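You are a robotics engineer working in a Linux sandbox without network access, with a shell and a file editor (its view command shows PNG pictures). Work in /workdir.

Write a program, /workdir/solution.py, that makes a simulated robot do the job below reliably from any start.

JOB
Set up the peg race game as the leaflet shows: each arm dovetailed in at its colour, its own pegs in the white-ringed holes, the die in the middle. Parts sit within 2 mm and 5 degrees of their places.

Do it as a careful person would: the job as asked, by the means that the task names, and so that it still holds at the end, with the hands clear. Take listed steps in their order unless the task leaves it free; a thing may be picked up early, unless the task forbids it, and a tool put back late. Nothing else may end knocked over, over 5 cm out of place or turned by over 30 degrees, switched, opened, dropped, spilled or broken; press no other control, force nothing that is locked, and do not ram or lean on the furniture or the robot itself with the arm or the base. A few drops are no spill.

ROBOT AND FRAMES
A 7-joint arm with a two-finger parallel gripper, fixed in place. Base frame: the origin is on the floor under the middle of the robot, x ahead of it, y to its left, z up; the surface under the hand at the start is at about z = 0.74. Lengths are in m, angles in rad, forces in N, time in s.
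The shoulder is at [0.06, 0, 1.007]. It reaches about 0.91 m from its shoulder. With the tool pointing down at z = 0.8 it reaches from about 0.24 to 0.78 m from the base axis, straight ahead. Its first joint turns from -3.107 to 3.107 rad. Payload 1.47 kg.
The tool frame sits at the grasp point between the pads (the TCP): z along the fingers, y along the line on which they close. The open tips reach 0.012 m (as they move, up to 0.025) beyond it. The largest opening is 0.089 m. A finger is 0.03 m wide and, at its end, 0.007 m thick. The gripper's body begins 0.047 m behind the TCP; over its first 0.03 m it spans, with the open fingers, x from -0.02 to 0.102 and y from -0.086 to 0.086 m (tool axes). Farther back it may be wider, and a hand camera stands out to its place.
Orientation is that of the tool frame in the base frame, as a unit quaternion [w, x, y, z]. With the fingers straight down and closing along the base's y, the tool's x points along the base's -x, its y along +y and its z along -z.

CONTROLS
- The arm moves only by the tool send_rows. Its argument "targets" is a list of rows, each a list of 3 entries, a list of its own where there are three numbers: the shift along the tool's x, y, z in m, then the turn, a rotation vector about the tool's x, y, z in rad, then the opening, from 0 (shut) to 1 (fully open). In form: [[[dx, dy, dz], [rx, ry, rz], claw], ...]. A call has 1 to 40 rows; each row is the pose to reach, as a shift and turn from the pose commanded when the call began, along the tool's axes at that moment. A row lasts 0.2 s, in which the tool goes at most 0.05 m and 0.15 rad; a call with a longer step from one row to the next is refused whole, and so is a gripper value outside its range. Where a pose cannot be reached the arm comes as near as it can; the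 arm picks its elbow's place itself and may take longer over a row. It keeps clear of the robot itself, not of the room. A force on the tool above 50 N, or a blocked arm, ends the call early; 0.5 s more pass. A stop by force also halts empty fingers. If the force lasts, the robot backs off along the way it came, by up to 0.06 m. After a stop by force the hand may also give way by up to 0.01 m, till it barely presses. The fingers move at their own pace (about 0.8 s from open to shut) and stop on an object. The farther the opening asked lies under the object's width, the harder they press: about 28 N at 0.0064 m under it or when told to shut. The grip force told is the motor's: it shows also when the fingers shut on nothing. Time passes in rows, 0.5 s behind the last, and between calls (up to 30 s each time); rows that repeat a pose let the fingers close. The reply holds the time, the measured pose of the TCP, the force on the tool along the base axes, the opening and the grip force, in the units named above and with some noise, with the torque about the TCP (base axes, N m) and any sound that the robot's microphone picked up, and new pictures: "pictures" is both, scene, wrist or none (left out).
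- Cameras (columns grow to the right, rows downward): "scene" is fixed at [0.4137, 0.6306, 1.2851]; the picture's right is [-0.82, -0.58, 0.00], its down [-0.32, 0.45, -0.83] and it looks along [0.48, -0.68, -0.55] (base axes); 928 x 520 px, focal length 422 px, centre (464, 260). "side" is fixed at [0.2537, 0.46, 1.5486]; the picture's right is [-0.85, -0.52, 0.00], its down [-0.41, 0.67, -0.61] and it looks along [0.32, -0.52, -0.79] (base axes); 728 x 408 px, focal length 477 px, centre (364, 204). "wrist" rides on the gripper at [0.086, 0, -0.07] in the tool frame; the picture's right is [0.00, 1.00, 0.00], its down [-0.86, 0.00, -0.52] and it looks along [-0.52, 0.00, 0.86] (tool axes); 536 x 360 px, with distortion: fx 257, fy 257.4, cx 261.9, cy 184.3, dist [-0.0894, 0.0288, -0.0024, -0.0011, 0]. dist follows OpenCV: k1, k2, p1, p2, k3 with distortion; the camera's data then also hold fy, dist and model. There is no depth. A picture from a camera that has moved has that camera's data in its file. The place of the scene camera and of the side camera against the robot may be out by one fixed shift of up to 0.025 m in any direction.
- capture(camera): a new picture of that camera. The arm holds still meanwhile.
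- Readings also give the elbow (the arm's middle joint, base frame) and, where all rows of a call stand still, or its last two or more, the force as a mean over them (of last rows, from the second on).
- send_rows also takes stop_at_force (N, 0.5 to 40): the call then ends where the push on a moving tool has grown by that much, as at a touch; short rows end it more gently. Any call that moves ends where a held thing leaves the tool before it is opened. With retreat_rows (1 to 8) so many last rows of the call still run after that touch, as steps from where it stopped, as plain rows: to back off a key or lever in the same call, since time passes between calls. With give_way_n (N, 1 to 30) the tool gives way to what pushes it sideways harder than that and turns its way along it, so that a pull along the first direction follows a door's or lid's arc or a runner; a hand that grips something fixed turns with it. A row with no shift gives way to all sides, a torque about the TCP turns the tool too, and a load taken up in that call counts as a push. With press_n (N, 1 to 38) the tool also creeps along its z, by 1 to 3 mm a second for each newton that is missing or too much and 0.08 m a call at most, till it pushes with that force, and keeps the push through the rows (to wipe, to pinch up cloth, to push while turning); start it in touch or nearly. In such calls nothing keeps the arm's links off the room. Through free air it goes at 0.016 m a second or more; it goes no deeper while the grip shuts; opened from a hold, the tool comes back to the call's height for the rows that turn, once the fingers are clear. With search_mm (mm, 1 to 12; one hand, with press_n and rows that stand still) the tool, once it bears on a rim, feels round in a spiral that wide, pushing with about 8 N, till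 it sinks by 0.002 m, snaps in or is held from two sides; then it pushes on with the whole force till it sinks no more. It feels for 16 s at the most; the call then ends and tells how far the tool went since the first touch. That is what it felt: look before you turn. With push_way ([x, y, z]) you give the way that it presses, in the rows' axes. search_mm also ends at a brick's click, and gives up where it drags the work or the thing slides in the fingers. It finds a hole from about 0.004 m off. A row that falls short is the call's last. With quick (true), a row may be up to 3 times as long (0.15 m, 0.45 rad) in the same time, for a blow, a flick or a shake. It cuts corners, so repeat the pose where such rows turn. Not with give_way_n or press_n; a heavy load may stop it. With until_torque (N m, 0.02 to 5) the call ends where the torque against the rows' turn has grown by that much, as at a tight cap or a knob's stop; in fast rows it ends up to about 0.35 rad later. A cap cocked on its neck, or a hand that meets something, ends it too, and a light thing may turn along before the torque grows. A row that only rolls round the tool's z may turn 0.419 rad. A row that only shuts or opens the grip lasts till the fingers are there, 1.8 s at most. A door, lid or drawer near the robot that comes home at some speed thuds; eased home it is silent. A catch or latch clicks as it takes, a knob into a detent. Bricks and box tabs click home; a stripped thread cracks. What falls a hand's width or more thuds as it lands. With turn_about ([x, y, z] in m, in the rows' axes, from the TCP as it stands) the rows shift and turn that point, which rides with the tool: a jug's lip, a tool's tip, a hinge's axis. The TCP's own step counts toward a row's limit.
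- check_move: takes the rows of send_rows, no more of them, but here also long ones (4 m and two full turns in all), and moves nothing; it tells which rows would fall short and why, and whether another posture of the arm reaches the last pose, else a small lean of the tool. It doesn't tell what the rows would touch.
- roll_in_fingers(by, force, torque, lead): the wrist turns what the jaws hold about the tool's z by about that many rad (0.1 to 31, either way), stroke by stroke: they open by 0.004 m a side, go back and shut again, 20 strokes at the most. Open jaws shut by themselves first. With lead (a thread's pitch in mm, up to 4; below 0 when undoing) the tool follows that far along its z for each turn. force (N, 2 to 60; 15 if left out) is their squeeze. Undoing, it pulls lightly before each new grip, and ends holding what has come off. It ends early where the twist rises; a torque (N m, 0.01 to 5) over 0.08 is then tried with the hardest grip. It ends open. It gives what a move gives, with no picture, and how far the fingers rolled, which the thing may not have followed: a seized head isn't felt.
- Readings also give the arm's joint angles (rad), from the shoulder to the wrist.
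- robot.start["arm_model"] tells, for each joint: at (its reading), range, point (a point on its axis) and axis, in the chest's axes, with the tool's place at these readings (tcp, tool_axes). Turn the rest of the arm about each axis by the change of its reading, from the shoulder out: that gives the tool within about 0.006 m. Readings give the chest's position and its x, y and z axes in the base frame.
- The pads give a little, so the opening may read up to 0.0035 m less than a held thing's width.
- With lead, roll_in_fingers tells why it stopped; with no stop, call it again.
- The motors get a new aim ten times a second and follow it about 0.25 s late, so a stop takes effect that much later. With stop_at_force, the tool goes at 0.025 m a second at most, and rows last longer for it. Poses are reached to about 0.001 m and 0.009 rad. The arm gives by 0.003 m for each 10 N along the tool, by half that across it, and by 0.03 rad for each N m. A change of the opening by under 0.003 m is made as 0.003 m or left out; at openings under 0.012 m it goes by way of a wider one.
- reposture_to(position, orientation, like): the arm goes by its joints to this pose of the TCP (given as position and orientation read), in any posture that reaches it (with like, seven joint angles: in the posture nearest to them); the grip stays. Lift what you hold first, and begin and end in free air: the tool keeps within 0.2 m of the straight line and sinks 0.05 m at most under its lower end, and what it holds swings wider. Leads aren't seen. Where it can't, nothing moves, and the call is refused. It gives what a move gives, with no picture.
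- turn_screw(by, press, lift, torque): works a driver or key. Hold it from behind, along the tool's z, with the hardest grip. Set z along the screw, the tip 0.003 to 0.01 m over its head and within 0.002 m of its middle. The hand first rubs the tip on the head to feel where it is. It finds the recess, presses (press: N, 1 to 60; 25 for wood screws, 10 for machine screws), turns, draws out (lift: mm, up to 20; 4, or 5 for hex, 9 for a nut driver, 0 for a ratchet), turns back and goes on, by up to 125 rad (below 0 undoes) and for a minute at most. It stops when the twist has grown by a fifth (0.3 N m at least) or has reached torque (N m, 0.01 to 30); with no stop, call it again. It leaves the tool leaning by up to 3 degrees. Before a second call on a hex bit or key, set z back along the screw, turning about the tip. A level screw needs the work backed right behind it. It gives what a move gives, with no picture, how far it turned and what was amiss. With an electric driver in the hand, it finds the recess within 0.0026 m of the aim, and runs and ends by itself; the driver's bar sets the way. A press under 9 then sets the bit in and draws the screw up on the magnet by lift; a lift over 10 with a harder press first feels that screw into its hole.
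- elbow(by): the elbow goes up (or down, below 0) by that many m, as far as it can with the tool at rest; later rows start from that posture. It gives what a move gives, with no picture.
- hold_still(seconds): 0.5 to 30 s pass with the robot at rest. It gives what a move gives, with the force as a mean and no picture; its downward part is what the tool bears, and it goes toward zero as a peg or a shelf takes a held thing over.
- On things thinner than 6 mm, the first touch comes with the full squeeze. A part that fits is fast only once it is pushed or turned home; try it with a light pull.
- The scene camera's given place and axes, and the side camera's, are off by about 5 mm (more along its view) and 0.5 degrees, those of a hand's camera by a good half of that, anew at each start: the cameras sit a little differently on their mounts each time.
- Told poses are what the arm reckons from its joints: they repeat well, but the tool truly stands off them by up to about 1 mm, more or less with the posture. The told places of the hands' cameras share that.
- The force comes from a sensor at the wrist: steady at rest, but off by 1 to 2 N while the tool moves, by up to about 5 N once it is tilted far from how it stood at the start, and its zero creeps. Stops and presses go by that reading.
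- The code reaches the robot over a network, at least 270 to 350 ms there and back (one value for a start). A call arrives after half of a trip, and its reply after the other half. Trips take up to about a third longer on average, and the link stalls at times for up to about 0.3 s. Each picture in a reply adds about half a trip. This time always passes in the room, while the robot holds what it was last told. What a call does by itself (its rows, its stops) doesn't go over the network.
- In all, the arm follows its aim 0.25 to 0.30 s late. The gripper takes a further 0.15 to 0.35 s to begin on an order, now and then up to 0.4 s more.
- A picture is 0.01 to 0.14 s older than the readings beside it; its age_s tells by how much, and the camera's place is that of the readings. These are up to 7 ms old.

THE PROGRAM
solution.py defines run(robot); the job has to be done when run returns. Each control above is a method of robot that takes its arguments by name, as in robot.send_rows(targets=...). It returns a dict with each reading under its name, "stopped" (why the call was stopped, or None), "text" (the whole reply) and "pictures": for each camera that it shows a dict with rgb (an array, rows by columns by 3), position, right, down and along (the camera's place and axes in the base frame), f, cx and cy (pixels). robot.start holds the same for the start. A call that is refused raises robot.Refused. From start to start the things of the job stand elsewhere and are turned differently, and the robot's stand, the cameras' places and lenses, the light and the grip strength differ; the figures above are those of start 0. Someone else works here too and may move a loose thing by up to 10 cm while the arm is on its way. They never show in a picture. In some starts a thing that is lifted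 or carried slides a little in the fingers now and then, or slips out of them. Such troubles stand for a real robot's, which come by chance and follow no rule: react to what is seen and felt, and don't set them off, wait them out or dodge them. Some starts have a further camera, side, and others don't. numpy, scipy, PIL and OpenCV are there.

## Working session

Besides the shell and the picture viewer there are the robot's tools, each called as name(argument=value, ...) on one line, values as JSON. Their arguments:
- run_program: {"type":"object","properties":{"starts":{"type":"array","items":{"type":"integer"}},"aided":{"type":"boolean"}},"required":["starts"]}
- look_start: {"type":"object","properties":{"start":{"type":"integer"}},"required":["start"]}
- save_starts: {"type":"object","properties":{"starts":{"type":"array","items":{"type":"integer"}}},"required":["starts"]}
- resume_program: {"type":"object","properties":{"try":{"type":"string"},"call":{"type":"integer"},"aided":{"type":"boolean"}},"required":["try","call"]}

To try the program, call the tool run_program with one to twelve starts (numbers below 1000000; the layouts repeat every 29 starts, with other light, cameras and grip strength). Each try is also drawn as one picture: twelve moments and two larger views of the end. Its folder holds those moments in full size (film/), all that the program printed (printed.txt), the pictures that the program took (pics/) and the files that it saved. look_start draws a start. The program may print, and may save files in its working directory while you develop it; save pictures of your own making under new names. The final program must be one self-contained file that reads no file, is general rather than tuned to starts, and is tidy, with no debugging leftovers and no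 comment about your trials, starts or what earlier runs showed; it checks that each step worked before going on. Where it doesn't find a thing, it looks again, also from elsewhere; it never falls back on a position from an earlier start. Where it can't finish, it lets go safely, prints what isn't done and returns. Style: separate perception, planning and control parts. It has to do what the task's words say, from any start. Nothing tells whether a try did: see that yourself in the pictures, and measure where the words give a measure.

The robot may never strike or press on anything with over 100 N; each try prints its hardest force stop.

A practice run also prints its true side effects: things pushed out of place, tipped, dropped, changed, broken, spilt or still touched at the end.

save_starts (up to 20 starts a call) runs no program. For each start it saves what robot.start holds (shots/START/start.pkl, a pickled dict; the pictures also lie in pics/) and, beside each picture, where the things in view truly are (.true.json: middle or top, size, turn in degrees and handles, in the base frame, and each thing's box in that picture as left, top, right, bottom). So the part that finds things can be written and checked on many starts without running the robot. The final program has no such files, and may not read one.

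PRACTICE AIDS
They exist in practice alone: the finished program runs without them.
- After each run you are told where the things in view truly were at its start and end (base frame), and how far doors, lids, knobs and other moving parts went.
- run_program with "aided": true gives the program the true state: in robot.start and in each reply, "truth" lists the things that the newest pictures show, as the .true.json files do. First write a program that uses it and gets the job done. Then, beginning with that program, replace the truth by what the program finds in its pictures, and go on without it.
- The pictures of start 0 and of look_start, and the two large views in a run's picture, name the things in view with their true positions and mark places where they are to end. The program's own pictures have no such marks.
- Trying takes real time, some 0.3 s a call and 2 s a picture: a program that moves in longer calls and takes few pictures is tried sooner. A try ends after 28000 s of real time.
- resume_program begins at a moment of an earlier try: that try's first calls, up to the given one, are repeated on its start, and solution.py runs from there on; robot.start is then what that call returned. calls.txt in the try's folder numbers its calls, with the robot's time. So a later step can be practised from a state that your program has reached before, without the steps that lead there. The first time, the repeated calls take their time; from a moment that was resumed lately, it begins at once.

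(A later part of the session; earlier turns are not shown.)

run_program(starts=[73,88,77,89,112,87,66,70,84,85,86], aided=true)

```text
start 73: the program ran to its end; ended at 665 s after 360 calls; force stops 0; side effects: none; picture: runs/019_start73/film.png
truly, at the start (base frame, m): game hub middle [0.442, 0.121, 0.749], turned 28.0 degrees; game arm middle [0.495, 0.249, 0.749], turned 118.0 degrees; game arm middle [0.484, -0.205, 0.749], turned -83.0 degrees; game arm middle [0.379, -0.003, 0.749], turned 96.0 degrees; game arm middle [0.45, 0.438, 0.749], turned 100.0 degrees; game peg middle [0.765, 0.264, 0.759], turned -98.0 degrees; game peg middle [0.742, 0.38, 0.759], turned -151.0 degrees; game peg middle [0.696, 0.311, 0.759], turned -174.0 degrees; game peg middle [0.86, 0.253, 0.759], turned -78.0 degrees; game peg middle [0.483, 0.018, 0.759], turned -80.0 degrees; game peg middle [0.686, -0.011, 0.759], turned 32.0 degrees; game peg middle [0.609, -0.05, 0.759], turned -80.0 degrees; game peg middle [0.564, -0.119, 0.759], turned -106.0 degrees; game die middle [0.59, -0.274, 0.749], turned -115.0 degrees; peg block middle [0.645, 0.36, 0.749], turned -90.0 degrees
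truly, at the end (base frame, m): game hub middle [0.341, -0.325, 0.749], turned -91.0 degrees; game arm middle [0.26, -0.324, 0.749], turned 89.0 degrees; game arm middle [0.339, -0.406, 0.749], turned 179.0 degrees; game arm middle [0.422, -0.325, 0.749], turned -90.0 degrees; game arm middle [0.342, -0.243, 0.749], turned 0.0 degrees; game peg middle [0.462, -0.342, 0.764], turned 172.0 degrees; game peg middle [0.219, -0.307, 0.764], turned 74.0 degrees; game peg middle [0.322, -0.446, 0.764], turned 162.0 degrees; game peg middle [0.358, -0.203, 0.764], turned 34.0 degrees; game peg middle [0.22, -0.34, 0.764], turned 167.0 degrees; game peg middle [0.325, -0.203, 0.764], turned -82.0 degrees; game peg middle [0.462, -0.309, 0.764], turned -103.0 degrees; game peg middle [0.355, -0.446, 0.764], turned -152.0 degrees; game die middle [0.341, -0.325, 0.759], turned 180.0 degrees
The game is set up.

start 88: the program ran to its end; ended at 937 s after 483 calls; force stops 0; side effects: none; picture: runs/019_start88/film.png
truly, at the start (base frame, m): game hub middle [0.558, 0.155, 0.749], turned -107.0 degrees; game arm middle [0.415, 0.184, 0.749], turned -93.0 degrees; game arm middle [0.502, -0.239, 0.749], turned 165.0 degrees; game arm middle [0.596, 0.013, 0.749], turned 68.0 degrees; game arm middle [0.508, 0.446, 0.749], turned -179.0 degrees; game peg middle [0.632, 0.507, 0.759], turned -83.0 degrees; game peg middle [0.617, 0.466, 0.759], turned -41.0 degrees; game peg middle [0.668, 0.236, 0.759], turned 149.0 degrees; game peg middle [0.86, 0.228, 0.759], turned 133.0 degrees; game peg middle [0.567, -0.183, 0.759], turned 16.0 degrees; game peg middle [0.564, -0.132, 0.747], turned 89.0 degrees; game peg middle [0.73, -0.095, 0.759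], turned -21.0 degrees; game peg middle [0.564, -0.239, 0.759], turned -5.0 degrees; game die middle [0.591, -0.368, 0.749], turned -134.0 degrees; peg block middle [0.645, 0.36, 0.749], turned -90.0 degrees
truly, at the end (base frame, m): game hub middle [0.421, 0.002, 0.749], turned -130.0 degrees; game arm middle [0.358, 0.054, 0.749], turned 50.0 degrees; game arm middle [0.369, -0.061, 0.749], turned 140.0 degrees; game arm middle [0.483, -0.051, 0.749], turned -130.0 degrees; game arm middle [0.473, 0.064, 0.749], turned -40.0 degrees; game peg middle [0.503, -0.09, 0.764], turned -82.0 degrees; game peg middle [0.317, 0.066, 0.764], turned -36.0 degrees; game peg middle [0.331, -0.081, 0.764], turned 87.0 degrees; game peg middle [0.511, 0.084, 0.764], turned 70.0 degrees; game peg middle [0.338, 0.092, 0.764], turned 43.0 degrees; game peg middle [0.486, 0.105, 0.764], turned 120.0 degrees; game peg middle [0.524, -0.064, 0.764], turned 30.0 degrees; game peg middle [0.356, -0.103, 0.764], turned 0.0 degrees; game die middle [0.421, 0.002, 0.759], turned -130.0 degrees; peg block middle [0.634, -0.148, 0.749], turned -84.0 degrees
Looking again: the green peg slipped out of the fingers.
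Looking again: the green peg slipped out of the fingers.
The game is set up.

start 77: the program ran to its end; ended at 1560 s after 759 calls; force stops 0; side effects: none; picture: runs/019_start77/film.png
truly, at the start (base frame, m): game hub middle [0.643, -0.415, 0.749], turned -107.0 degrees; game arm middle [0.42, -0.215, 0.749], turned -76.0 degrees; game arm middle [0.23, -0.538, 0.749], turned -130.0 degrees; game arm middle [0.498, -0.437, 0.749], turned -119.0 degrees; game arm middle [0.599, -0.171, 0.749], turned 27.0 degrees; game peg middle [0.699, -0.15, 0.759], turned 93.0 degrees; game peg middle [0.748, -0.122, 0.759], turned 3.0 degrees; game peg middle [0.651, -0.283, 0.759], turned -36.0 degrees; game peg middle [0.788, -0.337, 0.759], turned -30.0 degrees; game peg middle [0.505, -0.538, 0.759], turned 43.0 degrees; game peg middle [0.459, -0.514, 0.759], turned 107.0 degrees; game peg middle [0.33, -0.596, 0.759], turned 126.0 degrees; game peg middle [0.466, -0.733, 0.747], turned -134.0 degrees; game die middle [0.256, -0.627, 0.749], turned 25.0 degrees
truly, at the end (base frame, m): game hub middle [0.335, -0.312, 0.749], turned 11.0 degrees; game arm middle [0.351, -0.392, 0.749], turned -169.0 degrees; game arm middle [0.415, -0.296, 0.749], turned -79.0 degrees; game arm middle [0.321, -0.232, 0.749], turned 11.0 degrees; game arm middle [0.255, -0.326, 0.749], turned 100.0 degrees; game peg middle [0.297, -0.196, 0.764], turned 148.0 degrees; game peg middle [0.374, -0.428, 0.764], turned 36.0 degrees; game peg middle [0.451, -0.272, 0.764], turned -46.0 degrees; game peg middle [0.213, -0.317, 0.764], turned -110.0 degrees; game peg middle [0.342, -0.434, 0.764], turned 31.0 degrees; game peg middle [0.218, -0.349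, 0.764], turned 94.0 degrees; game peg middle [0.329, -0.19, 0.764], turned -156.0 degrees; game peg middle [0.084, -0.517, 0.747], turned -67.0 degrees; game die middle [0.336, -0.313, 0.759], turned 11.0 degrees
Looking again: the hub slipped out of the fingers.
Looking again: the arm was held up.
Looking again: the blue arm slipped out of the fingers.
Looking again: the arm was held up.
Looking again: the yellow peg is not where it was.
Not done: green peg not found; yellow peg not in its place

start 89: the program ran to its end; ended at 581 s after 322 calls; force stops 0; side effects: none; picture: runs/019_start89/film.png
truly, at the start (base frame, m): game hub middle [0.557, -0.028, 0.749], turned -145.0 degrees; game arm middle [0.507, 0.14, 0.749], turned -118.0 degrees; game arm middle [0.436, -0.4, 0.749], turned 94.0 degrees; game arm middle [0.45, -0.236, 0.749], turned 72.0 degrees; game arm middle [0.651, 0.315, 0.749], turned 121.0 degrees; game peg middle [0.871, 0.177, 0.759], turned 40.0 degrees; game peg middle [0.86, 0.126, 0.759], turned 68.0 degrees; game peg middle [0.694, 0.146, 0.764], turned -92.0 degrees; game peg middle [0.677, 0.04, 0.759], turned -109.0 degrees; game peg middle [0.653, -0.355, 0.759], turned 108.0 degrees; game peg middle [0.708, -0.26, 0.764], turned -91.0 degrees; game peg middle [0.695, -0.401, 0.759], turned 90.0 degrees; game peg middle [0.653, -0.287, 0.759], turned -174.0 degrees; game die middle [0.51, -0.538, 0.749], turned -4.0 degrees
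truly, at the end (base frame, m): game hub middle [0.455, -0.062, 0.749], turned 129.0 degrees; game arm middle [0.519, -0.01, 0.749], turned -51.0 degrees; game arm middle [0.404, 0.002, 0.749], turned 39.0 degrees; game arm middle [0.392, -0.113, 0.749], turned 129.0 degrees; game arm middle [0.507, -0.125, 0.749], turned -140.0 degrees; game peg middle [0.35, -0.125, 0.764], turned -33.0 degrees; game peg middle [0.56, 0.003, 0.764], turned -140.0 degrees; game peg middle [0.391, 0.043, 0.764], turned -97.0 degrees; game peg middle [0.52, -0.165, 0.764], turned -137.0 degrees; game peg middle [0.539, 0.029, 0.764], turned 147.0 degrees; game peg middle [0.545, -0.145, 0.764], turned -29.0 degrees; game peg middle [0.371, -0.15, 0.764], turned 151.0 degrees; game peg middle [0.366, 0.022, 0.764], turned -112.0 degrees; game die middle [0.455, -0.062, 0.759], turned 129.0 degrees; peg block middle [0.707, -0.278, 0.749], turned -91.0 degrees
The game is set up.

start 112: the program ran to its end; ended at 632 s after 362 calls; force stops 0; side effects: none; picture: runs/019_start112/film.png
truly, at the start (base frame, m): game hub middle [0.533, -0.002, 0.749], turned -145.0 degrees; game arm middle [0.514, 0.135, 0.749], turned -53.0 degrees; game arm middle [0.552, -0.346, 0.749], turned 23.0 degrees; game arm middle [0.336, -0.045, 0.749], turned 92.0 degrees; game arm middle [0.443, 0.274, 0.749], turned -17.0 degrees; game peg middle [0.571, 0.414, 0.759], turned -149.0 degrees; game peg middle [0.571, 0.256, 0.759], turned 118.0 degrees; game peg middle [0.665, 0.203, 0.764], turned -79.0 degrees; game peg middle [0.678, 0.072, 0.759], turned -59.0 degrees; game peg middle [0.646, -0.008, 0.759], turned -113.0 degrees; game peg middle [0.676, -0.272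, 0.764], turned -63.0 degrees; game peg middle [0.561, -0.179, 0.759], turned -135.0 degrees; game peg middle [0.709, -0.336, 0.764], turned -63.0 degrees; game die middle [0.336, -0.375, 0.749], turned -114.0 degrees; peg block middle [0.684, -0.288, 0.749], turned -63.0 degrees
truly, at the end (base frame, m): game hub middle [0.517, -0.05, 0.749], turned 149.0 degrees; game arm middle [0.559, 0.02, 0.749], turned -30.0 degrees; game arm middle [0.448, -0.009, 0.749], turned 59.0 degrees; game arm middle [0.475, -0.12, 0.749], turned 148.0 degrees; game arm middle [0.587, -0.092, 0.749], turned -121.0 degrees; game peg middle [0.44, -0.145, 0.764], turned 157.0 degrees; game peg middle [0.564, 0.063, 0.764], turned 111.0 degrees; game peg middle [0.422, 0.026, 0.764], turned -88.0 degrees; game peg middle [0.629, -0.098, 0.764], turned -67.0 degrees; game peg middle [0.593, 0.047, 0.764], turned -143.0 degrees; game peg middle [0.612, -0.127, 0.764], turned 18.0 degrees; game peg middle [0.467, -0.162, 0.764], turned -143.0 degrees; game peg middle [0.404, -0.003, 0.764], turned 18.0 degrees; game die middle [0.517, -0.051, 0.759], turned -121.0 degrees; peg block middle [0.684, -0.288, 0.749], turned -63.0 degrees
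Looking again: the green arm is not where it was.
The game is set up.

start 87: the program ran to its end; ended at 1060 s after 530 calls; force stops 0; side effects: none; picture: runs/019_start87/film.png
truly, at the start (base frame, m): game hub middle [0.527, -0.041, 0.749], turned -29.0 degrees; game arm middle [0.415, 0.087, 0.749], turned -76.0 degrees; game arm middle [0.525, -0.364, 0.749], turned 123.0 degrees; game arm middle [0.528, -0.178, 0.749], turned -43.0 degrees; game arm middle [0.433, 0.221, 0.749], turned -112.0 degrees; game peg middle [0.543, 0.271, 0.759], turned 71.0 degrees; game peg middle [0.626, 0.319, 0.759], turned 120.0 degrees; game peg middle [0.65, 0.116, 0.764], turned -112.0 degrees; game peg middle [0.774, 0.203, 0.759], turned -136.0 degrees; game peg middle [0.657, -0.212, 0.759], turned -166.0 degrees; game peg middle [0.631, -0.107, 0.759], turned 139.0 degrees; game peg middle [0.632, -0.344, 0.764], turned -94.0 degrees; game peg middle [0.629, -0.38, 0.764], turned -94.0 degrees; game die middle [0.642, -0.455, 0.749], turned 57.0 degrees; peg block middle [0.633, -0.326, 0.749], turned -94.0 degrees
truly, at the end (base frame, m): game hub middle [0.375, -0.265, 0.749], turned -9.0 degrees; game arm middle [0.362, -0.345, 0.749], turned 171.0 degrees; game arm middle [0.456, -0.278, 0.749], turned -100.0 degrees; game arm middle [0.388, -0.184, 0.749], turned -9.0 degrees; game arm middle [0.294, -0.252, 0.749], turned 81.0 degrees; game peg middle [0.41, -0.147, 0.764], turned 22.0 degrees; game peg middle [0.338, -0.382, 0.764], turned 88.0 degrees; game peg middle [0.492, -0.301, 0.764], turned -166.0 degrees; game peg middle [0.257, -0.229, 0.764], turned 103.0 degrees; game peg middle [0.371, -0.388, 0.764],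 turned 162.0 degrees; game peg middle [0.252, -0.261, 0.764], turned 63.0 degrees; game peg middle [0.377, -0.141, 0.764], turned -36.0 degrees; game peg middle [0.498, -0.268, 0.764], turned -171.0 degrees; game die middle [0.374, -0.265, 0.759], turned -9.0 degrees; peg block middle [0.633, -0.326, 0.749], turned -94.0 degrees
Looking again: the hub slipped out of the fingers.
Looking again: the yellow arm slipped out of the fingers.
Looking again: the green peg slipped out of the fingers.
The game is set up.

start 66: the program ran to its end; ended at 799 s after 421 calls; force stops 0; side effects: none; picture: runs/019_start66/film.png
truly, at the start (base frame, m): game hub middle [0.582, 0.091, 0.749], turned 179.0 degrees; game arm middle [0.436, 0.197, 0.749], turned -98.0 degrees; game arm middle [0.421, -0.259, 0.749], turned -4.0 degrees; game arm middle [0.542, -0.068, 0.749], turned -5.0 degrees; game arm middle [0.422, 0.302, 0.749], turned -141.0 degrees; game peg middle [0.673, 0.359, 0.747], turned -17.0 degrees; game peg middle [0.562, 0.268, 0.759], turned 122.0 degrees; game peg middle [0.781, 0.285, 0.759], turned 170.0 degrees; game peg middle [0.72, 0.247, 0.759], turned 152.0 degrees; game peg middle [0.549, -0.281, 0.759], turned 116.0 degrees; game peg middle [0.637, -0.166, 0.759], turned -95.0 degrees; game peg middle [0.598, -0.374, 0.759], turned 25.0 degrees; game peg middle [0.561, -0.328, 0.759], turned 75.0 degrees; game die middle [0.553, -0.485, 0.749], turned -35.0 degrees; peg block middle [0.645, -0.28, 0.749], turned -90.0 degrees
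truly, at the end (base frame, m): game hub middle [0.372, -0.044, 0.749], turned 130.0 degrees; game arm middle [0.434, 0.008, 0.749], turned -50.0 degrees; game arm middle [0.319, 0.019, 0.749], turned 39.0 degrees; game arm middle [0.309, -0.096, 0.749], turned 130.0 degrees; game arm middle [0.424, -0.107, 0.749], turned -140.0 degrees; game peg middle [0.267, -0.109, 0.764], turned 112.0 degrees; game peg middle [0.475, 0.021, 0.764], turned 50.0 degrees; game peg middle [0.281, 0.039, 0.764], turned 31.0 degrees; game peg middle [0.463, -0.127, 0.764], turned 169.0 degrees; game peg middle [0.454, 0.046, 0.764], turned 156.0 degrees; game peg middle [0.437, -0.148, 0.764], turned -100.0 degrees; game peg middle [0.288, -0.135, 0.764], turned 19.0 degrees; game peg middle [0.307, 0.06, 0.764], turned 114.0 degrees; game die middle [0.372, -0.045, 0.759], turned -50.0 degrees; peg block middle [0.645, -0.28, 0.749], turned -90.0 degrees
Looking again: the green peg slipped out of the fingers.
The game is set up.

start 70: the program ran to its end; ended at 1473 s after 733 calls; force stops 0; side effects: none; picture: runs/019_start70/film.png
truly, at the start (base frame, m): game hub middle [0.629, -0.087, 0.749], turned 144.0 degrees; game arm middle [0.44, 0.097, 0.749], turned -28.0 degrees; game arm middle [0.506, -0.386, 0.749], turned -109.0 degrees; game arm middle [0.53, -0.207, 0.749], turned -76.0 degrees; game arm middle [0.548, 0.227, 0.749], turned 2.0 degrees; game peg middle [0.747, 0.25, 0.759], turned 127.0 degrees; game peg middle [0.6, 0.314, 0.759], turned 158.0 degrees; game peg middle [0.711, 0.06, 0.759], turned 156.0 degrees; game peg middle [0.731, -0.013, 0.759], turned 176.0 degrees; game peg middle [0.722, -0.244, 0.747], turned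 -103.0 degrees; game peg middle [0.664, -0.192, 0.759], turned 96.0 degrees; game peg middle [0.729, -0.386, 0.759], turned -173.0 degrees; game peg middle [0.716, -0.295, 0.759], turned -20.0 degrees; game die middle [0.645, -0.522, 0.749], turned 40.0 degrees; peg block middle [0.645, 0.21, 0.749], turned -90.0 degrees; rusty bearing middle [0.485, 0.55, 0.747], turned -90.0 degrees
truly, at the end (base frame, m): game hub middle [0.344, 0.32, 0.749], turned -130.0 degrees; game arm middle [0.281, 0.372, 0.749], turned 50.0 degrees; game arm middle [0.292, 0.258, 0.749], turned 140.0 degrees; game arm middle [0.407, 0.267, 0.749], turned -130.0 degrees; game arm middle [0.396, 0.383, 0.749], turned -39.0 degrees; game peg middle [0.447, 0.254, 0.764], turned 87.0 degrees; game peg middle [0.24, 0.385, 0.764], turned -152.0 degrees; game peg middle [0.278, 0.216, 0.764], turned 138.0 degrees; game peg middle [0.433, 0.403, 0.764], turned 136.0 degrees; game peg middle [0.478, -0.134, 0.747], turned -174.0 degrees; game peg middle [0.408, 0.424, 0.764], turned 172.0 degrees; game peg middle [0.426, 0.228, 0.764], turned -101.0 degrees; game peg middle [0.254, 0.238, 0.764], turned 120.0 degrees; game die middle [0.345, 0.321, 0.759], turned -130.0 degrees; peg block middle [0.645, 0.21, 0.749], turned -90.0 degrees; rusty bearing middle [0.485, 0.55, 0.747], turned -90.0 degrees
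Looking again: the yellow arm slipped out of the fingers.
Looking again: the blue peg slipped out of the fingers.
Not done: red peg not in its place

start 84: the program ran to its end; ended at 645 s after 363 calls; force stops 0; side effects: none; picture: runs/019_start84/film.png
truly, at the start (base frame, m): game hub middle [0.405, -0.495, 0.749], turned -121.0 degrees; game arm middle [0.49, -0.172, 0.749], turned 60.0 degrees; game arm middle [0.097, -0.61, 0.749], turned 124.0 degrees; game arm middle [0.197, -0.401, 0.749], turned 99.0 degrees; game arm middle [0.645, -0.12, 0.749], turned 156.0 degrees; game peg middle [0.603, -0.233, 0.759], turned -59.0 degrees; game peg middle [0.557, -0.297, 0.747], turned -150.0 degrees; game peg middle [0.696, -0.355, 0.759], turned -70.0 degrees; game peg middle [0.576, -0.47, 0.759], turned 138.0 degrees; game peg middle [0.402, -0.651, 0.759], turned -14.0 degrees; game peg middle [0.231, -0.563, 0.759], turned 12.0 degrees; game peg middle [0.345, -0.736, 0.759], turned 135.0 degrees; game peg middle [0.127, -0.696, 0.759], turned 21.0 degrees; game die middle [0.025, -0.545, 0.749], turned -66.0 degrees
truly, at the end (base frame, m): game hub middle [0.342, -0.286, 0.749], turned -90.0 degrees; game arm middle [0.26, -0.286, 0.749], turned 90.0 degrees; game arm middle [0.342, -0.367, 0.749], turned -180.0 degrees; game arm middle [0.423, -0.286, 0.749], turned -90.0 degrees; game arm middle [0.343, -0.204, 0.749], turned -1.0 degrees; game peg middle [0.463, -0.302, 0.764], turned -82.0 degrees; game peg middle [0.22, -0.27, 0.764], turned 13.0 degrees; game peg middle [0.358, -0.407, 0.764], turned -48.0 degrees; game peg middle [0.327, -0.164, 0.764], turned -155.0 degrees; game peg middle [0.22, -0.302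, 0.764], turned -82.0 degrees; game peg middle [0.36, -0.164, 0.764], turned 57.0 degrees; game peg middle [0.463, -0.269, 0.764], turned 113.0 degrees; game peg middle [0.325, -0.407, 0.764], turned 43.0 degrees; game die middle [0.342, -0.286, 0.759], turned -90.0 degrees; peg block middle [0.592, -0.362, 0.749], turned -137.0 degrees
The game is set up.

start 85: the program ran to its end; ended at 596 s after 342 calls; force stops 0; side effects: none; picture: runs/019_start85/film.png
truly, at the start (base frame, m): game hub middle [0.553, -0.027, 0.749], turned -149.0 degrees; game arm middle [0.463, 0.13, 0.749], turned 145.0 degrees; game arm middle [0.53, -0.337, 0.749], turned 5.0 degrees; game arm middle [0.469, -0.171, 0.749], turned -141.0 degrees; game arm middle [0.455, 0.274, 0.749], turned 129.0 degrees; game peg middle [0.665, 0.193, 0.764], turned -67.0 degrees; game peg middle [0.554, 0.159, 0.759], turned -104.0 degrees; game peg middle [0.693, 0.127, 0.764], turned -67.0 degrees; game peg middle [0.608, 0.159, 0.759], turned 68.0 degrees; game peg middle [0.628, -0.183, 0.759], turned 154.0 degrees; game peg middle [0.581, -0.264, 0.747], turned -93.0 degrees; game peg middle [0.593, -0.398, 0.759], turned 74.0 degrees; game peg middle [0.572, -0.177, 0.759], turned -115.0 degrees; game die middle [0.439, -0.358, 0.749], turned 168.0 degrees; peg block middle [0.643, -0.286, 0.749], turned -90.0 degrees
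truly, at the end (base frame, m): game hub middle [0.457, -0.024, 0.749], turned -140.0 degrees; game arm middle [0.404, 0.038, 0.749], turned 40.0 degrees; game arm middle [0.395, -0.077, 0.749], turned 130.0 degrees; game arm middle [0.51, -0.086, 0.749], turned -140.0 degrees; game arm middle [0.52, 0.029, 0.749], turned -50.0 degrees; game peg middle [0.548, -0.107, 0.764], turned -95.0 degrees; game peg middle [0.391, 0.08, 0.764], turned -109.0 degrees; game peg middle [0.353, -0.09, 0.764], turned -117.0 degrees; game peg middle [0.539, 0.068, 0.764], turned 63.0 degrees; game peg middle [0.366, 0.058, 0.764], turned -98.0 degrees; game peg middle [0.561, 0.042, 0.764], turned -157.0 degrees; game peg middle [0.522, -0.128, 0.764], turned 136.0 degrees; game peg middle [0.374, -0.115, 0.764], turned -120.0 degrees; game die middle [0.457, -0.024, 0.759], turned -140.0 degrees; peg block middle [0.643, -0.286, 0.749], turned -90.0 degrees; peg block middle [0.686, 0.144, 0.749], turned -67.0 degrees
The game is set up.

start 86: the program ran to its end; ended at 663 s after 356 calls; force stops 0; side effects: none; picture: runs/019_start86/film.png
truly, at the start (base frame, m): game hub middle [0.62, 0.035, 0.749], turned 82.0 degrees; game arm middle [0.548, 0.257, 0.749], turned 5.0 degrees; game arm middle [0.357, -0.163, 0.749], turned -101.0 degrees; game arm middle [0.463, -0.01, 0.749], turned 103.0 degrees; game arm middle [0.458, 0.373, 0.749], turned 168.0 degrees; game peg middle [0.701, 0.336, 0.759], turned -150.0 degrees; game peg middle [0.713, 0.416, 0.759], turned -87.0 degrees; game peg middle [0.592, 0.422, 0.759], turned -92.0 degrees; game peg middle [0.724, 0.124, 0.759], turned -167.0 degrees; game peg middle [0.575, -0.075,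 0.759], turned -104.0 degrees; game peg middle [0.697, -0.078, 0.759], turned 138.0 degrees; game peg middle [0.658, -0.054, 0.759], turned 18.0 degrees; game peg middle [0.504, -0.184, 0.759], turned 22.0 degrees; game die middle [0.334, -0.289, 0.749], turned 67.0 degrees; peg block middle [0.645, 0.36, 0.749], turned -90.0 degrees
truly, at the end (base frame, m): game hub middle [0.381, 0.153, 0.749], turned 70.0 degrees; game arm middle [0.457, 0.125, 0.749], turned -110.0 degrees; game arm middle [0.408, 0.229, 0.749], turned -20.0 degrees; game arm middle [0.304, 0.181, 0.749], turned 70.0 degrees; game arm middle [0.353, 0.076, 0.749], turned 160.0 degrees; game peg middle [0.261, 0.179, 0.764], turned -102.0 degrees; game peg middle [0.489, 0.097, 0.764], turned -62.0 degrees; game peg middle [0.406, 0.272, 0.764], turned -157.0 degrees; game peg middle [0.324, 0.044, 0.764], turned 129.0 degrees; game peg middle [0.5, 0.127, 0.764], turned -79.0 degrees; game peg middle [0.354, 0.033, 0.764], turned -175.0 degrees; game peg middle [0.272, 0.21, 0.764], turned 66.0 degrees; game peg middle [0.437, 0.261, 0.764], turned 70.0 degrees; game die middle [0.381, 0.153, 0.759], turned 160.0 degrees; peg block middle [0.645, -0.18, 0.749], turned -90.0 degrees; peg block middle [0.645, 0.36, 0.749], turned -90.0 degrees
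Looking again: the yellow arm is not where it was.
The game is set up.
```

```bash
cd /workdir; grep -vE "^[0-9]+ (entry|lead-in|elbow|examine)" runs/019_start70/log.txt | tail -n +60 | cut -c1-230 | tail -130
```

```text
273 locate blue peg [0.64 0.34 0.  ] 0.9163
277 grip blue peg 0.0145 [-0.41  0.21 -0.49]
281 locate blue arm [ 0.37  0.06 -0.  ] 0.9891
287 seat [0.09 1.35 0.1 ] [-0.2, 0.2, 0.6] True
292 move yellow peg take 0.3 0.3 put 1.6 0.3 0.0276 0 40
295 locate yellow peg [0.32 0.23 0.  ] 0.7973
299 grip yellow peg 0.0145 [-0.1   0.3  -0.09]
303 locate yellow arm [0.1  0.02 0.  ] 0.9892
309 seat [ 0.15  0.   -0.29] [0.2, 0.0, 0.7] True
314 move green peg take 0.0 0.3 put -0.9 0.3 0.0276 0 40
316 locate green peg [0.97 0.01 0.  ] 0.9456
320 grip green peg 0.0145 [ 0.29  0.39 -0.29]
323 locate green arm [ 0.05 -0.15 -0.  ] 1.0
332 seat [ 1.07  0.33 -0.2 ] [-0.3, 0.0, 0.3] True
337 move green peg take 0.3 0.3 put 0.6 0.3 0.0276 0 28
340 locate green peg [0.64 0.22 0.  ] 0.933
344 grip green peg 0.0145 [ 0.28 -0.38  0.21]
348 locate green arm [ 0.63 -0.38  0.  ] 0.9946
354 seat [ 0.48  0.21 -0.3 ] [-0.4, 0.0, 0.5] True
358 no move red peg 0
359 move red peg take 0.3 0.3 put -0.9 0.3 0.0276 0 40
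361 locate red peg [-0.93 -0.16  0.  ] 0.9212
365 grip red peg 0.0149 [ 0.01  0.42 -0.15]
371 down red peg [ 0.16 -0.02 -0.3 ] [-0.3, 0.1, 0.1] True
375 locate red peg [0.56 0.45 0.  ] 0.9002
376 move red peg take 2.3 1.12 put 0.0 -0.5 0.0276 0 24
379 locate red peg None None
387 inspect (True, array([ 0.5 , -0.07,  0.75]), 0.8191363442118489)
387 tangled 0 [ 1.02 -0.01 -1.45  2.4   0.36  0.76 -1.75]
390 move red peg take 2.3 1.12 put 0.0 -0.5 0.0276 0 24
393 locate red peg None None
400 inspect (True, array([ 0.5 , -0.07,  0.75]), 0.8265063342267746)
400 tangled 0 [ 1.15 -0.53 -1.56  2.39 -0.41  0.77 -1.18]
403 move red peg take -0.9 -0.42 put -2.1 1.2 0.0276 3 24
405 locate red peg None None
411 inspect (True, array([ 0.5 , -0.07,  0.75]), 0.8168049675133668)
412 move red peg take 2.3 1.12 put 0.0 -0.5 0.0216 6 24
414 locate red peg None None
421 inspect (True, array([ 0.5 , -0.07,  0.75]), 0.8263778846112197)
421 tangled 0 [ 1.16 -0.66 -1.56  2.38 -0.57  0.83 -1.05]
424 move red peg take 2.3 1.12 put -0.1 -0.5 0.0276 9 24
427 locate red peg None None
434 inspect (True, array([ 0.5 , -0.07,  0.75]), 0.8275368012403904)
434 tangled 0 [ 1.15 -0.53 -1.56  2.4  -0.41  0.77 -1.17]
437 move red peg take -0.9 -0.5 put 1.9 1.12 0.0216 12 24
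439 locate red peg None None
445 inspect (True, array([ 0.5 , -0.07,  0.75]), 0.8339550249298389)
446 move red peg take 2.3 1.22 put -0.1 -0.4 0.0276 15 24
448 locate red peg None None
455 inspect (True, array([ 0.5 , -0.07,  0.75]), 0.8260327621259316)
455 tangled 0 [ 1.16 -0.67 -1.55  2.38 -0.59  0.83 -1.04]
458 move red peg take 2.3 1.22 put 0.0 -0.4 0.0216 18 24
461 locate red peg None None
468 inspect (True, array([ 0.5 , -0.07,  0.75]), 0.8343846746618553)
468 tangled 0 [ 1.15 -0.52 -1.56  2.4  -0.4   0.77 -1.18]
471 move red peg take -0.9 -0.0 put -0.9 -0.0 0.0276 0 40
473 locate red peg None None
479 inspect (True, array([ 0.5 , -0.07,  0.75]), 0.8262340390223576)
480 move red peg take -0.9 -0.2 put -0.9 -0.2 0.0276 3 40
482 locate red peg None None
488 inspect (True, array([ 0.5 , -0.07,  0.75]), 0.8328089535762433)
488 tangled 0 [ 1.15 -0.55 -1.56  2.4  -0.43  0.78 -1.16]
491 move red peg take -0.9 -0.5 put -0.9 -0.5 0.0276 6 40
493 locate red peg None None
499 inspect (True, array([ 0.5 , -0.07,  0.75]), 0.8322469401653924)
500 move red peg take 2.3 -0.2 put -1.3 -0.2 0.0276 9 40
502 locate red peg [-0.09  0.5   0.  ] 0.8419
506 grip red peg 0.0149 [ 0.09 -0.27 -0.2 ]
513 down red peg [ 0.19  0.27 -0.5 ] [-0.4, -0.1, 0.7] True
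517 locate red peg None None
523 inspect (True, array([ 0.5 , -0.07,  0.75]), 0.7529688712526408)
523 tangled 0 [ 1.19 -1.1  -1.49  2.34 -0.99  1.11 -0.77]
526 move red peg take 1.8 -0.5 put -0.9 -0.5 0.0276 12 40
528 locate red peg [0.14 0.35 0.  ] 0.8997
532 grip red peg 0.0145 [-0.09  0.04 -0.38]
539 down red peg [-0.14 -0.24 -0.2 ] [-0.6, 0.2, 1.0] True
543 locate red peg None None
549 inspect (True, array([ 0.48, -0.14,  0.75]), 0.7831729013822663)
549 tangled 0 [ 1.01 -0.51 -1.58  2.38 -0.38  0.77 -1.22]
552 move red peg take 2.2 -0.5 put -1.3 -0.5 0.0276 15 40
554 locate red peg None None
561 inspect (True, array([ 0.48, -0.14,  0.75]), 0.7844960947928447)
561 tangled 0 [ 1.07 -0.12 -1.66  2.39  0.21  0.73 -1.66]
564 move red peg take -1.0 0.0 put -0.9 0.0 0.0216 18 40
566 locate red peg None None
572 inspect (True, array([ 0.48, -0.14,  0.75]), 0.764065827310994)
603 scene hub 0.344,0.319; green arm* 0.413,0.262; blue arm* 0.401,0.389; red arm* 0.275,0.377; yellow arm* 0.287,0.251; block 0.672,-0.300; block 0.647,0.210; green peg* 0.427,0.228; green peg* 0.448,0.254; blue peg* 0.434,0.403;
613 inspect None
643 scene hub 0.344,0.319; green arm* 0.413,0.262; blue arm* 0.401,0.389; red arm* 0.276,0.377; yellow arm* 0.287,0.251; block 0.672,-0.300; block 0.648,0.210; green peg* 0.427,0.228; green peg* 0.448,0.254; blue peg* 0.434,0.403;
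650 inspect (True, array([ 0.48, -0.14,  0.75]), 0.7906027746883345)
650 tangled 0 [ 1.04 -0.2  -1.62  2.39  0.08  0.73 -1.56]
653 move die take -0.1 0.55 put -1.4 0.55 0.032 0 8
655 locate die [-0.34  0.16  0.  ] 0.93
659 grip die 0.0188 [-0.27 -0.08  0.12]
665 locate hub [-0.29  0.33  0.  ] 1.0
673 seat [-0.12  0.24  4.1 ] [0.0, 0.4, 0.0] True
676 locate hub [0.26 0.24 0.  ] 1.0
685 seat [-0.19  0.79  4.  ] [-0.3, 0.2, 0.6] True
695 down die [0.41 0.   3.9 ] [-0.3, 0.0, 0.6] True
700 locate die [0.19 0.15 0.  ] 0.9477
701 move die take -0.7 0.0 put 0.1 0.0 0.032 0 40
703 locate die [ 0.13 -0.24  0.  ] 0.8576
707 grip die 0.0188 [ 0.09 -0.41  0.1 ]
711 locate hub [-0.28 -0.05 -0.  ] 1.0
717 seat [-0.02  0.53  2.3 ] [-0.6, 0.0, 0.5] True
724 press die 0.5964 [-0.6, -0.4, 1.1] True
```

```bash
cd /workdir && grep -vE "^[0-9]+ (entry|lead-in|elbow|examine)" runs/019_start77/log.txt | cut -c1-420 | grep -vE "^[0-9]+ (seat|held|locate (hub|.* arm))" | tail -120
```

```text
125 no move green arm 0
125 no move green arm 0
125 no move green arm 0
126 move blue arm take -0.8 0.0 put 0.0 0.0 0.065 0 40
132 grip blue arm 0.052 [-0.24  0.38  0.11]
135 STOP stopped in row 11: the held thing left the tool; the commanded pose is now the measured one
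135 SETBACK the blue arm slipped out of the fingers
152 scene hub 0.545,-0.405; green arm 0.503,-0.441; blue arm 0.564,-0.080; red arm 0.429,-0.214; yellow arm 0.237,-0.543; block 0.782,-0.274; block 0.419,-0.691; green peg 0.331,-0.596; green peg 0.699,-0.148; blue peg 0.789,-0.335; blue peg 0.073,-0.520; red peg 0.290,-0.407; red peg 0.749,-0.122; yellow peg 0.652,-0.283; yellow peg_ 0.473,-0.738; die 0.258,-0.628 MISSING []
153 move hub take 0.3 0.0 put -0.5 0.0 0.0465 12 28
159 SETBACK the arm was held up
174 scene hub 0.539,-0.408; green arm 0.501,-0.440; blue arm 0.564,-0.080; red arm 0.428,-0.214; yellow arm 0.237,-0.543; block 0.783,-0.273; block 0.423,-0.689; green peg 0.331,-0.596; green peg 0.699,-0.149; blue peg 0.789,-0.336; blue peg 0.072,-0.521; red peg 0.289,-0.408; red peg 0.749,-0.122; yellow peg 0.652,-0.283; yellow peg_ 0.533,-0.421; die 0.257,-0.628 MISSING []
175 move hub take -1.4 0.0 put 1.0 0.0 0.0405 15 28
181 grip hub 0.0341 [-0.18 -0.3   0.17]
188 down hub [ 0.19 -0.36  0.91] [-0.6, 0.0, 0.0] True
193 move red arm take 0.7 0.0 put -0.5 0.0 0.065 0 40
199 grip red arm 0.052 [-0.47  0.37 -0.09]
213 move blue arm take -0.3 0.0 put 1.1 0.0 0.065 0 38
219 grip blue arm 0.052 [-0.77  0.1   0.01]
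235 move yellow arm take 0.5 0.0 put 0.8 0.0 0.065 0 40
241 grip yellow arm 0.052 [ 0.17 -0.19  0.31]
255 move green arm take 0.2 0.0 put 2.4 0.0 0.065 0 2
261 grip green arm 0.052 [-0.24  0.06 -0.29]
279 move red peg take -0.3 0.0 put -0.2 0.0 0.0276 0 40
282 locate red peg [-0.27  0.2   0.  ] 0.862
286 grip red peg 0.0148 [ 0.2   0.46 -0.56]
302 move blue peg take -0.3 0.0 put -0.1 0.0 0.0276 0 40
304 locate blue peg [-0.43  0.67  0.  ] 0.8679
308 grip blue peg 0.0148 [ 0.22 -0.13 -0.06]
322 move green peg take 0.0 0.0 put 0.8 0.0 0.0276 0 40
324 locate green peg [-1.41 -0.59  0.  ] 0.9062
328 grip green peg 0.0148 [-0.34  0.15  0.14]
344 press green peg 0.6964 [0.3, 0.1, 0.3] True
346 move yellow peg take 0.0 0.0 put -0.1 0.0 0.0276 0 40
348 locate yellow peg [-1.72 -1.12  0.  ] 0.8479
352 grip yellow peg 0.0148 [ 0.15 -0.02 -0.06]
366 move green peg take -0.3 0.0 put 1.1 0.0 0.0276 0 40
368 locate green peg [-0.68 -2.3   0.  ] 0.8766
372 grip green peg 0.0148 [-0.09  0.25  0.04]
386 move red peg take -0.3 0.3 put 1.0 0.3 0.0276 0 40
389 locate red peg [-1.09 -1.55  0.  ] 0.8617
393 grip red peg 0.0144 [-0.29  0.18 -0.69]
408 move blue peg take 0.0 0.55 put -0.8 0.55 0.0276 0 8
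410 locate blue peg [-0.32 -2.02  0.  ] 0.8894
414 grip blue peg 0.0144 [-0.18 -0.14  0.44]
428 no move yellow peg 0
429 move yellow peg take -0.1 -0.0 put -1.3 -0.0 0.0276 0 40
431 locate yellow peg None None
437 inspect None
437 SETBACK the yellow peg is not where it was
452 scene hub 0.336,-0.312; green arm* 0.320,-0.225; blue arm* 0.248,-0.328; red arm* 0.352,-0.400; yellow arm* 0.424,-0.295; block 0.786,-0.272; block 0.421,-0.690; green peg* 0.330,-0.190; green peg* 0.297,-0.196; blue peg* 0.213,-0.317; blue peg* 0.219,-0.350; red peg* 0.342,-0.435; red peg* 0.374,-0.429; yellow peg* 0.452,-0.273; yellow peg_ 0.474,-0.739; die 0.257,-0.628 MISSING []
452 no move yellow peg 0
453 move yellow peg take 0.2 0.8 put -1.3 0.8 0.0276 0 36
455 locate yellow peg None None
461 inspect (True, array([ 0.47, -0.74,  0.75]), 0.7886255555165146)
461 no move yellow peg 0
462 move yellow peg take 0.2 0.8 put 1.3 0.8 0.0216 3 36
464 locate yellow peg None None
470 inspect (True, array([ 0.47, -0.74,  0.75]), 0.7937690187406815)
470 no move yellow peg 0
471 move yellow peg take 0.2 0.8 put -1.3 0.8 0.0276 6 36
473 locate yellow peg None None
479 inspect (True, array([ 0.47, -0.74,  0.75]), 0.7845823141237134)
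479 no move yellow peg 0
480 move yellow peg take 0.2 0.8 put 1.3 0.8 0.0276 9 36
482 locate yellow peg None None
488 inspect (True, array([ 0.47, -0.74,  0.75]), 0.790075150025767)
488 no move yellow peg 0
489 move yellow peg take 0.2 0.8 put -1.3 0.8 0.0216 12 36
491 locate yellow peg None None
497 inspect (True, array([ 0.47, -0.74,  0.75]), 0.7797639371415196)
497 no move yellow peg 0
498 move yellow peg take 0.2 0.8 put 1.3 0.8 0.0216 15 36
500 locate yellow peg None None
506 inspect (True, array([ 0.47, -0.74,  0.75]), 0.7809779434427385)
506 no move yellow peg 0
507 move yellow peg take -0.3 0.8 put 1.3 0.8 0.0336 18 40
509 locate yellow peg [ 0.55 -0.16  0.  ] 0.8085
513 grip yellow peg 0.0144 [-0.34 -0.15  0.1 ]
521 down yellow peg [-0.   -0.27 -0.51] [0.5, 0.6, 0.9] True
526 locate yellow peg None None
533 inspect (True, array([ 0.09, -0.52,  0.75]), 0.7216891058600359)
534 move yellow peg take -1.1 -0.42 put -1.7 1.2 0.0276 0 24
536 locate yellow peg None None
542 inspect (True, array([ 0.09, -0.52,  0.75]), 0.7320483217583981)
543 move yellow peg take -1.1 -0.42 put -1.7 1.2 0.0276 0 24
546 locate yellow peg None None
552 inspect (True, array([ 0.09, -0.52,  0.75]), 0.7163637493608183)
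552 tangled 0 [ 0.44 -0.44 -2.13  2.08 -0.17  0.81 -1.42]
555 move yellow peg take -1.1 -0.5 put 1.5 1.12 0.0276 3 24
557 locate yellow peg None None
563 inspect (True, array([ 0.09, -0.52,  0.75]), 0.7322429271458495)
564 move yellow peg take -1.1 -0.42 put -1.7 1.2 0.0216 6 24
566 locate yellow peg None None
572 inspect (True, array([ 0.09, -0.52,  0.75]), 0.7275994639364384)
573 move yellow peg take -1.1 -0.5 put 1.5 1.12 0.0216 9 24
575 locate yellow peg None None
581 inspect (True, array([ 0.09, -0.52,  0.75]), 0.7209223123904036)
581 tangled 0 [ 0.28 -0.61 -1.93  2.07 -0.41  0.86 -1.24]
584 move yellow peg take 2.0 1.12 put -0.2 -0.5 0.0276 12 24
586 locate yellow peg None None
593 inspect (True, array([ 0.09, -0.52,  0.75]), 0.7164757480947129)
594 move yellow peg take 2.0 1.22 put 0.1 -0.4 0.0276 15 24
596 locate yellow peg None None
603 inspect (True, array([ 0.09, -0.52,  0.75]), 0.7105769670611237)
604 move yellow peg take 2.0 1.22 put -0.2 -0.4 0.0216 18 24
606 locate yellow peg None None
613 inspect (True, array([ 0.09, -0.52,  0.75]), 0.7158528386587307)
639 scene hub 0.336,-0.313; green arm* 0.319,-0.225; blue arm* 0.248,-0.328; red arm* 0.352,-0.401; yellow arm* 0.424,-0.295; block 0.782,-0.274; block 0.421,-0.691; green peg* 0.330,-0.190; green peg* 0.297,-0.197; blue peg* 0.213,-0.318; blue peg* 0.219,-0.350; red peg* 0.342,-0.435; red peg* 0.375,-0.429; yellow peg* 0.452,-0.273; yellow peg_ 0.090,-0.515; die 0.257,-0.628 MISSING []
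645 inspect (True, array([ 0.09, -0.52,  0.75]), 0.7136039109666588)
671 missing ['green peg']
691 scene hub 0.336,-0.313; green arm* 0.319,-0.225; blue arm* 0.247,-0.328; red arm* 0.352,-0.401; yellow arm* 0.423,-0.295; block 0.784,-0.273; block 0.421,-0.691; green peg* 0.330,-0.191; blue peg* 0.213,-0.318; blue peg* 0.219,-0.350; red peg* 0.342,-0.435; red peg* 0.374,-0.429; yellow peg* 0.451,-0.273; yellow peg_ 0.090,-0.514; die 0.257,-0.628 MISSING ['green peg']
697 inspect (True, array([ 0.09, -0.52,  0.75]), 0.7127987908382526)
698 move die take 0.0 0.0 put -0.6 0.0 0.032 0 40
701 locate die [-2.97  2.6   0.  ] 0.7866
705 grip die 0.0192 [-0.49  0.48  0.4 ]
726 down die [ 0.4  -0.24  2.6 ] [0.9, 0.2, 0.9] True
730 locate die [ 0.01 -3.36  0.  ] 0.8139
731 move die take -0.3 0.0 put -0.6 0.0 0.032 0 40
733 locate die [0.13 0.32 0.  ] 0.7821
737 grip die 0.0189 [0.06 0.54 0.2 ]
```

```bash
cd /workdir && cat src/37_close.py
```

```text
# =============================================================================
# Perception: close looks
# =============================================================================

def resting(thing, view):
    """Fit of a hub or arm: flat on the table, unless it clearly is propped up on something."""
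    flat = fit(replace(thing, pose=Frame.flat(*thing.pose.p[:2], TOP, thing.pose.yaw)), [view], FLAT)
    if flat.count >= 45 and flat.share > 0.85:
        return flat
    free = fit(thing, [view], FREE, (0.0035, 0.003, 0.002, 0.001))
    propped = free.pose(HULLS[thing.kind])[:, 2].max() > TOP + 0.004
    return free if propped and free.count > 1.2 * flat.count else flat


def best_fitting(thing, fits):
    best = max(fits, key=lambda result: result.count * result.share, default=None)
    return replace(thing, pose=best.pose, score=best.share) if best and best.count >= 45 and best.share > 0.7 else None


def starting_poses(thing, view):
    """A hub or arm as it is known, and as a picture's colours place it within a centimetre or so."""
    steps = span(-0.012, 0.012, 0.004)
    guesses = np.insert(grid(steps, steps, span(-0.16, 0.16, 0.08)), 2, 0, 1) + (*thing.pose.p, thing.pose.yaw)
    coarse = search(thing.kind, thing.colour, guesses, 0.004, 0.08, [view])
    return [thing, coarse] if coarse.score > 0.6 else []


def sightings(things, views):
    """Index and edge matches of each hub or arm in each picture that shows it well."""
    for index, thing in enumerate(things):
        for view in views:
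            if np.linalg.norm(thing.middle - view.pose.p) < 0.5:
                fits = [fit(guess, [view], FLAT) for guess in starting_poses(thing, view)]
                best = max(fits, key=lambda result: result.count, default=None)
                if best and best.count >= 50 and best.share > 0.6:
                    yield index, best.matches[0]


def calibrate(camera, things, views):
    """Finds how the camera truly sits on the hand, from parts seen flat on the table from several sides.

    Returns the views that bear the result out.
    """
    def poses(x):
        return [thing.pose.moved(x[6 + 3 * k:9 + 3 * k] @ FLAT) for k, thing in enumerate(things)]

    def misfits(x):
        placed = poses(x)
        return [m.errors(placed[k], m.view.mounted(x[:6])) for k, m in seen]

    for _ in range(3):
        seen = list(sightings(things, views))
        solved = least_squares(lambda x: np.concatenate(misfits(x) + [x[:3] / 0.002, x[3:6] / 0.004, x[6:] / 0.05]),
                               np.r_[camera.mount, np.zeros(3 * len(things))],
                               loss="soft_l1", f_scale=0.5, x_scale=1e-3, max_nfev=25).x
        agreeing = {m.view for (_, m), errors in zip(seen, misfits(solved)) if np.median(np.abs(errors)) < 0.7}
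        camera.mount = solved[:6]
        for thing, pose in zip(things, poses(solved)):
            thing.pose = pose
        for view in views:
            view.pose = view.mounted(camera.mount)
    return agreeing


def refind(thing, view, scene):
    """A thing as a close picture shows it, if it is within a centimetre or so of where it was."""
    if thing.kind in ("hub", "arm"):
        return best_fitting(thing, [resting(guess, view) for guess in starting_poses(thing, view)])
    others = [other for other in scene.pegs if other.home and other is not thing]
    spotter = Spotter([view], scene.flats, others)
    if thing.kind == "die":
        guesses = [replace(thing, pose=thing.pose.moved(np.r_[x, y, 0, 0, 0, yaw]))
                   for x, y, yaw in grid((0, -0.003, 0.003), (0, -0.003, 0.003), (0, -0.2, 0.2))]
        found = spotter.refine(max(guesses, key=spotter.score), FLAT, (0.003, 0.002, 0.001, 0.0007))
    elif thing.lying:
        found = min((peg for peg in spotter.pegs(thing.colour) if peg.lying), default=None,
                    key=lambda peg: np.linalg.norm(peg.middle - thing.middle))
        if found and found.pose.R[:, 2] @ thing.pose.R[:, 2] < 0.7:
            return None
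    else:
        guesses = [replace(thing, pose=thing.pose.moved(np.r_[shift, 0, 0, 0]))
                   for shift in grid((0, -0.004, 0.004), (0, -0.004, 0.004))]
        found = spotter.refine(max(guesses, key=spotter.score), SLIDE, (0.003, 0.002, 0.001, 0.0007))
    return found if found and found.score > 0.6 and np.linalg.norm(found.middle - thing.middle) < 0.015 else None


def still_there(thing, view, scene):
    """Glare and the fingers may hide a thing's marks: it has gone only if it shows elsewhere, or the table does."""
    seen = refind(thing, view, scene)
    if seen:
        return np.linalg.norm(seen.middle - thing.middle) < 0.004
    top = thing.hull[thing.hull[:, 2] > thing.middle[2] - 0.001]
    return view.share(0.75 * top + 0.25 * thing.middle, BARE)[0] < 0.35


def nearest_peg(peg, views, scene):
    """The nearest peg of its colour, standing or lying, that close pictures show and that is not a known other."""
    others = [other for other in scene.pegs if other is not peg]
    found = [seen for seen in Spotter(views, scene.flats, [other for other in others if other.home]).pegs(peg.colour)
             if seen.score > 0.62 and np.linalg.norm(seen.middle - peg.middle) < 0.12
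             and all(np.linalg.norm((seen.middle - other.middle)[:2]) > 0.012 for other in others)]
    return min(found, key=lambda seen: np.linalg.norm(seen.middle - peg.middle), default=None)


def seated(thing, views, scene):
    """A part at its place in the game, marked as home if it is all the way in. None if it is not there."""
    if thing.kind == "arm":
        found = best_fitting(thing, [resting(thing, view) for view in views])
        return found and replace(found, home=scene.is_home(found))
    if thing.kind == "die":
        return die_in_pocket(scene.hub, views)
    arm = scene.receiver(thing)
    index = min(RINGED, key=lambda k: np.linalg.norm(arm.pose(HOLES[k]) - thing.pose.p))
    return peg_in_hole(arm, index, views)


@dataclass(eq=False)
class Held(Thing):
    """A thing in the fingers. Its pose is in the tool frame."""
    origin: Thing = None

    @classmethod
    def of(cls, thing, tool):
        """Shutting fingers centre a thing between them and lay its sides along the pads."""
        pose = tool.inverse @ thing.pose
        pivot = pose(np.array([0, 0, 0.027]) if thing.kind == "peg" else thing.pose.local(tool.p) * (1, 0, 1)
                     if thing.kind == "arm" else np.zeros(3))
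        if thing.kind == "peg":
            axis = pose.R[:, 2]
            twist = np.cross(axis, unit(axis * (1, 0, 1)))
        else:
            normal = pose.R[:, np.abs(pose.R[1]).argmax()]
            twist = np.cross(normal * np.sign(normal[1]), (0, 1, 0))
        centred = pivot * (1, thing.kind == "hub", 1)
        return cls(thing.kind, Frame(centred, turn(twist)) @ Frame(-pivot) @ pose, thing.colour, origin=thing)

    def refit(self, view):
        """Follows an arm's slide between the pads, and leaves the held thing out of the picture."""
        if self.kind == "arm":
            poses = (view.tool @ self.pose.moved(np.r_[0, 0, slide, 0, 0, 0]) for slide in (0.0, 0.005, 0.009))
            result = max((fit(Thing("arm", pose, self.colour), [view], FREE, (0.0035, 0.003, 0.002, 0.001, 0.0007))
                          for pose in poses), key=lambda result: result.count)
            trace("held", self.name, (view.tool.inverse @ result.pose).p * 1000 - self.pose.p * 1000, np.degrees(result.pose.gap(view.tool @ self.pose)[1]), result.count, result.share)
            if result.count >= 40 and result.share > 0.7:
                self.pose = view.tool.inverse @ result.pose
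        slack = 0.001 if self.kind == "arm" else 0.008
        view.hide(view.tool(np.vstack([self.hull + shift for shift in grid((-slack, slack), (0,), (0, slack))])))
```

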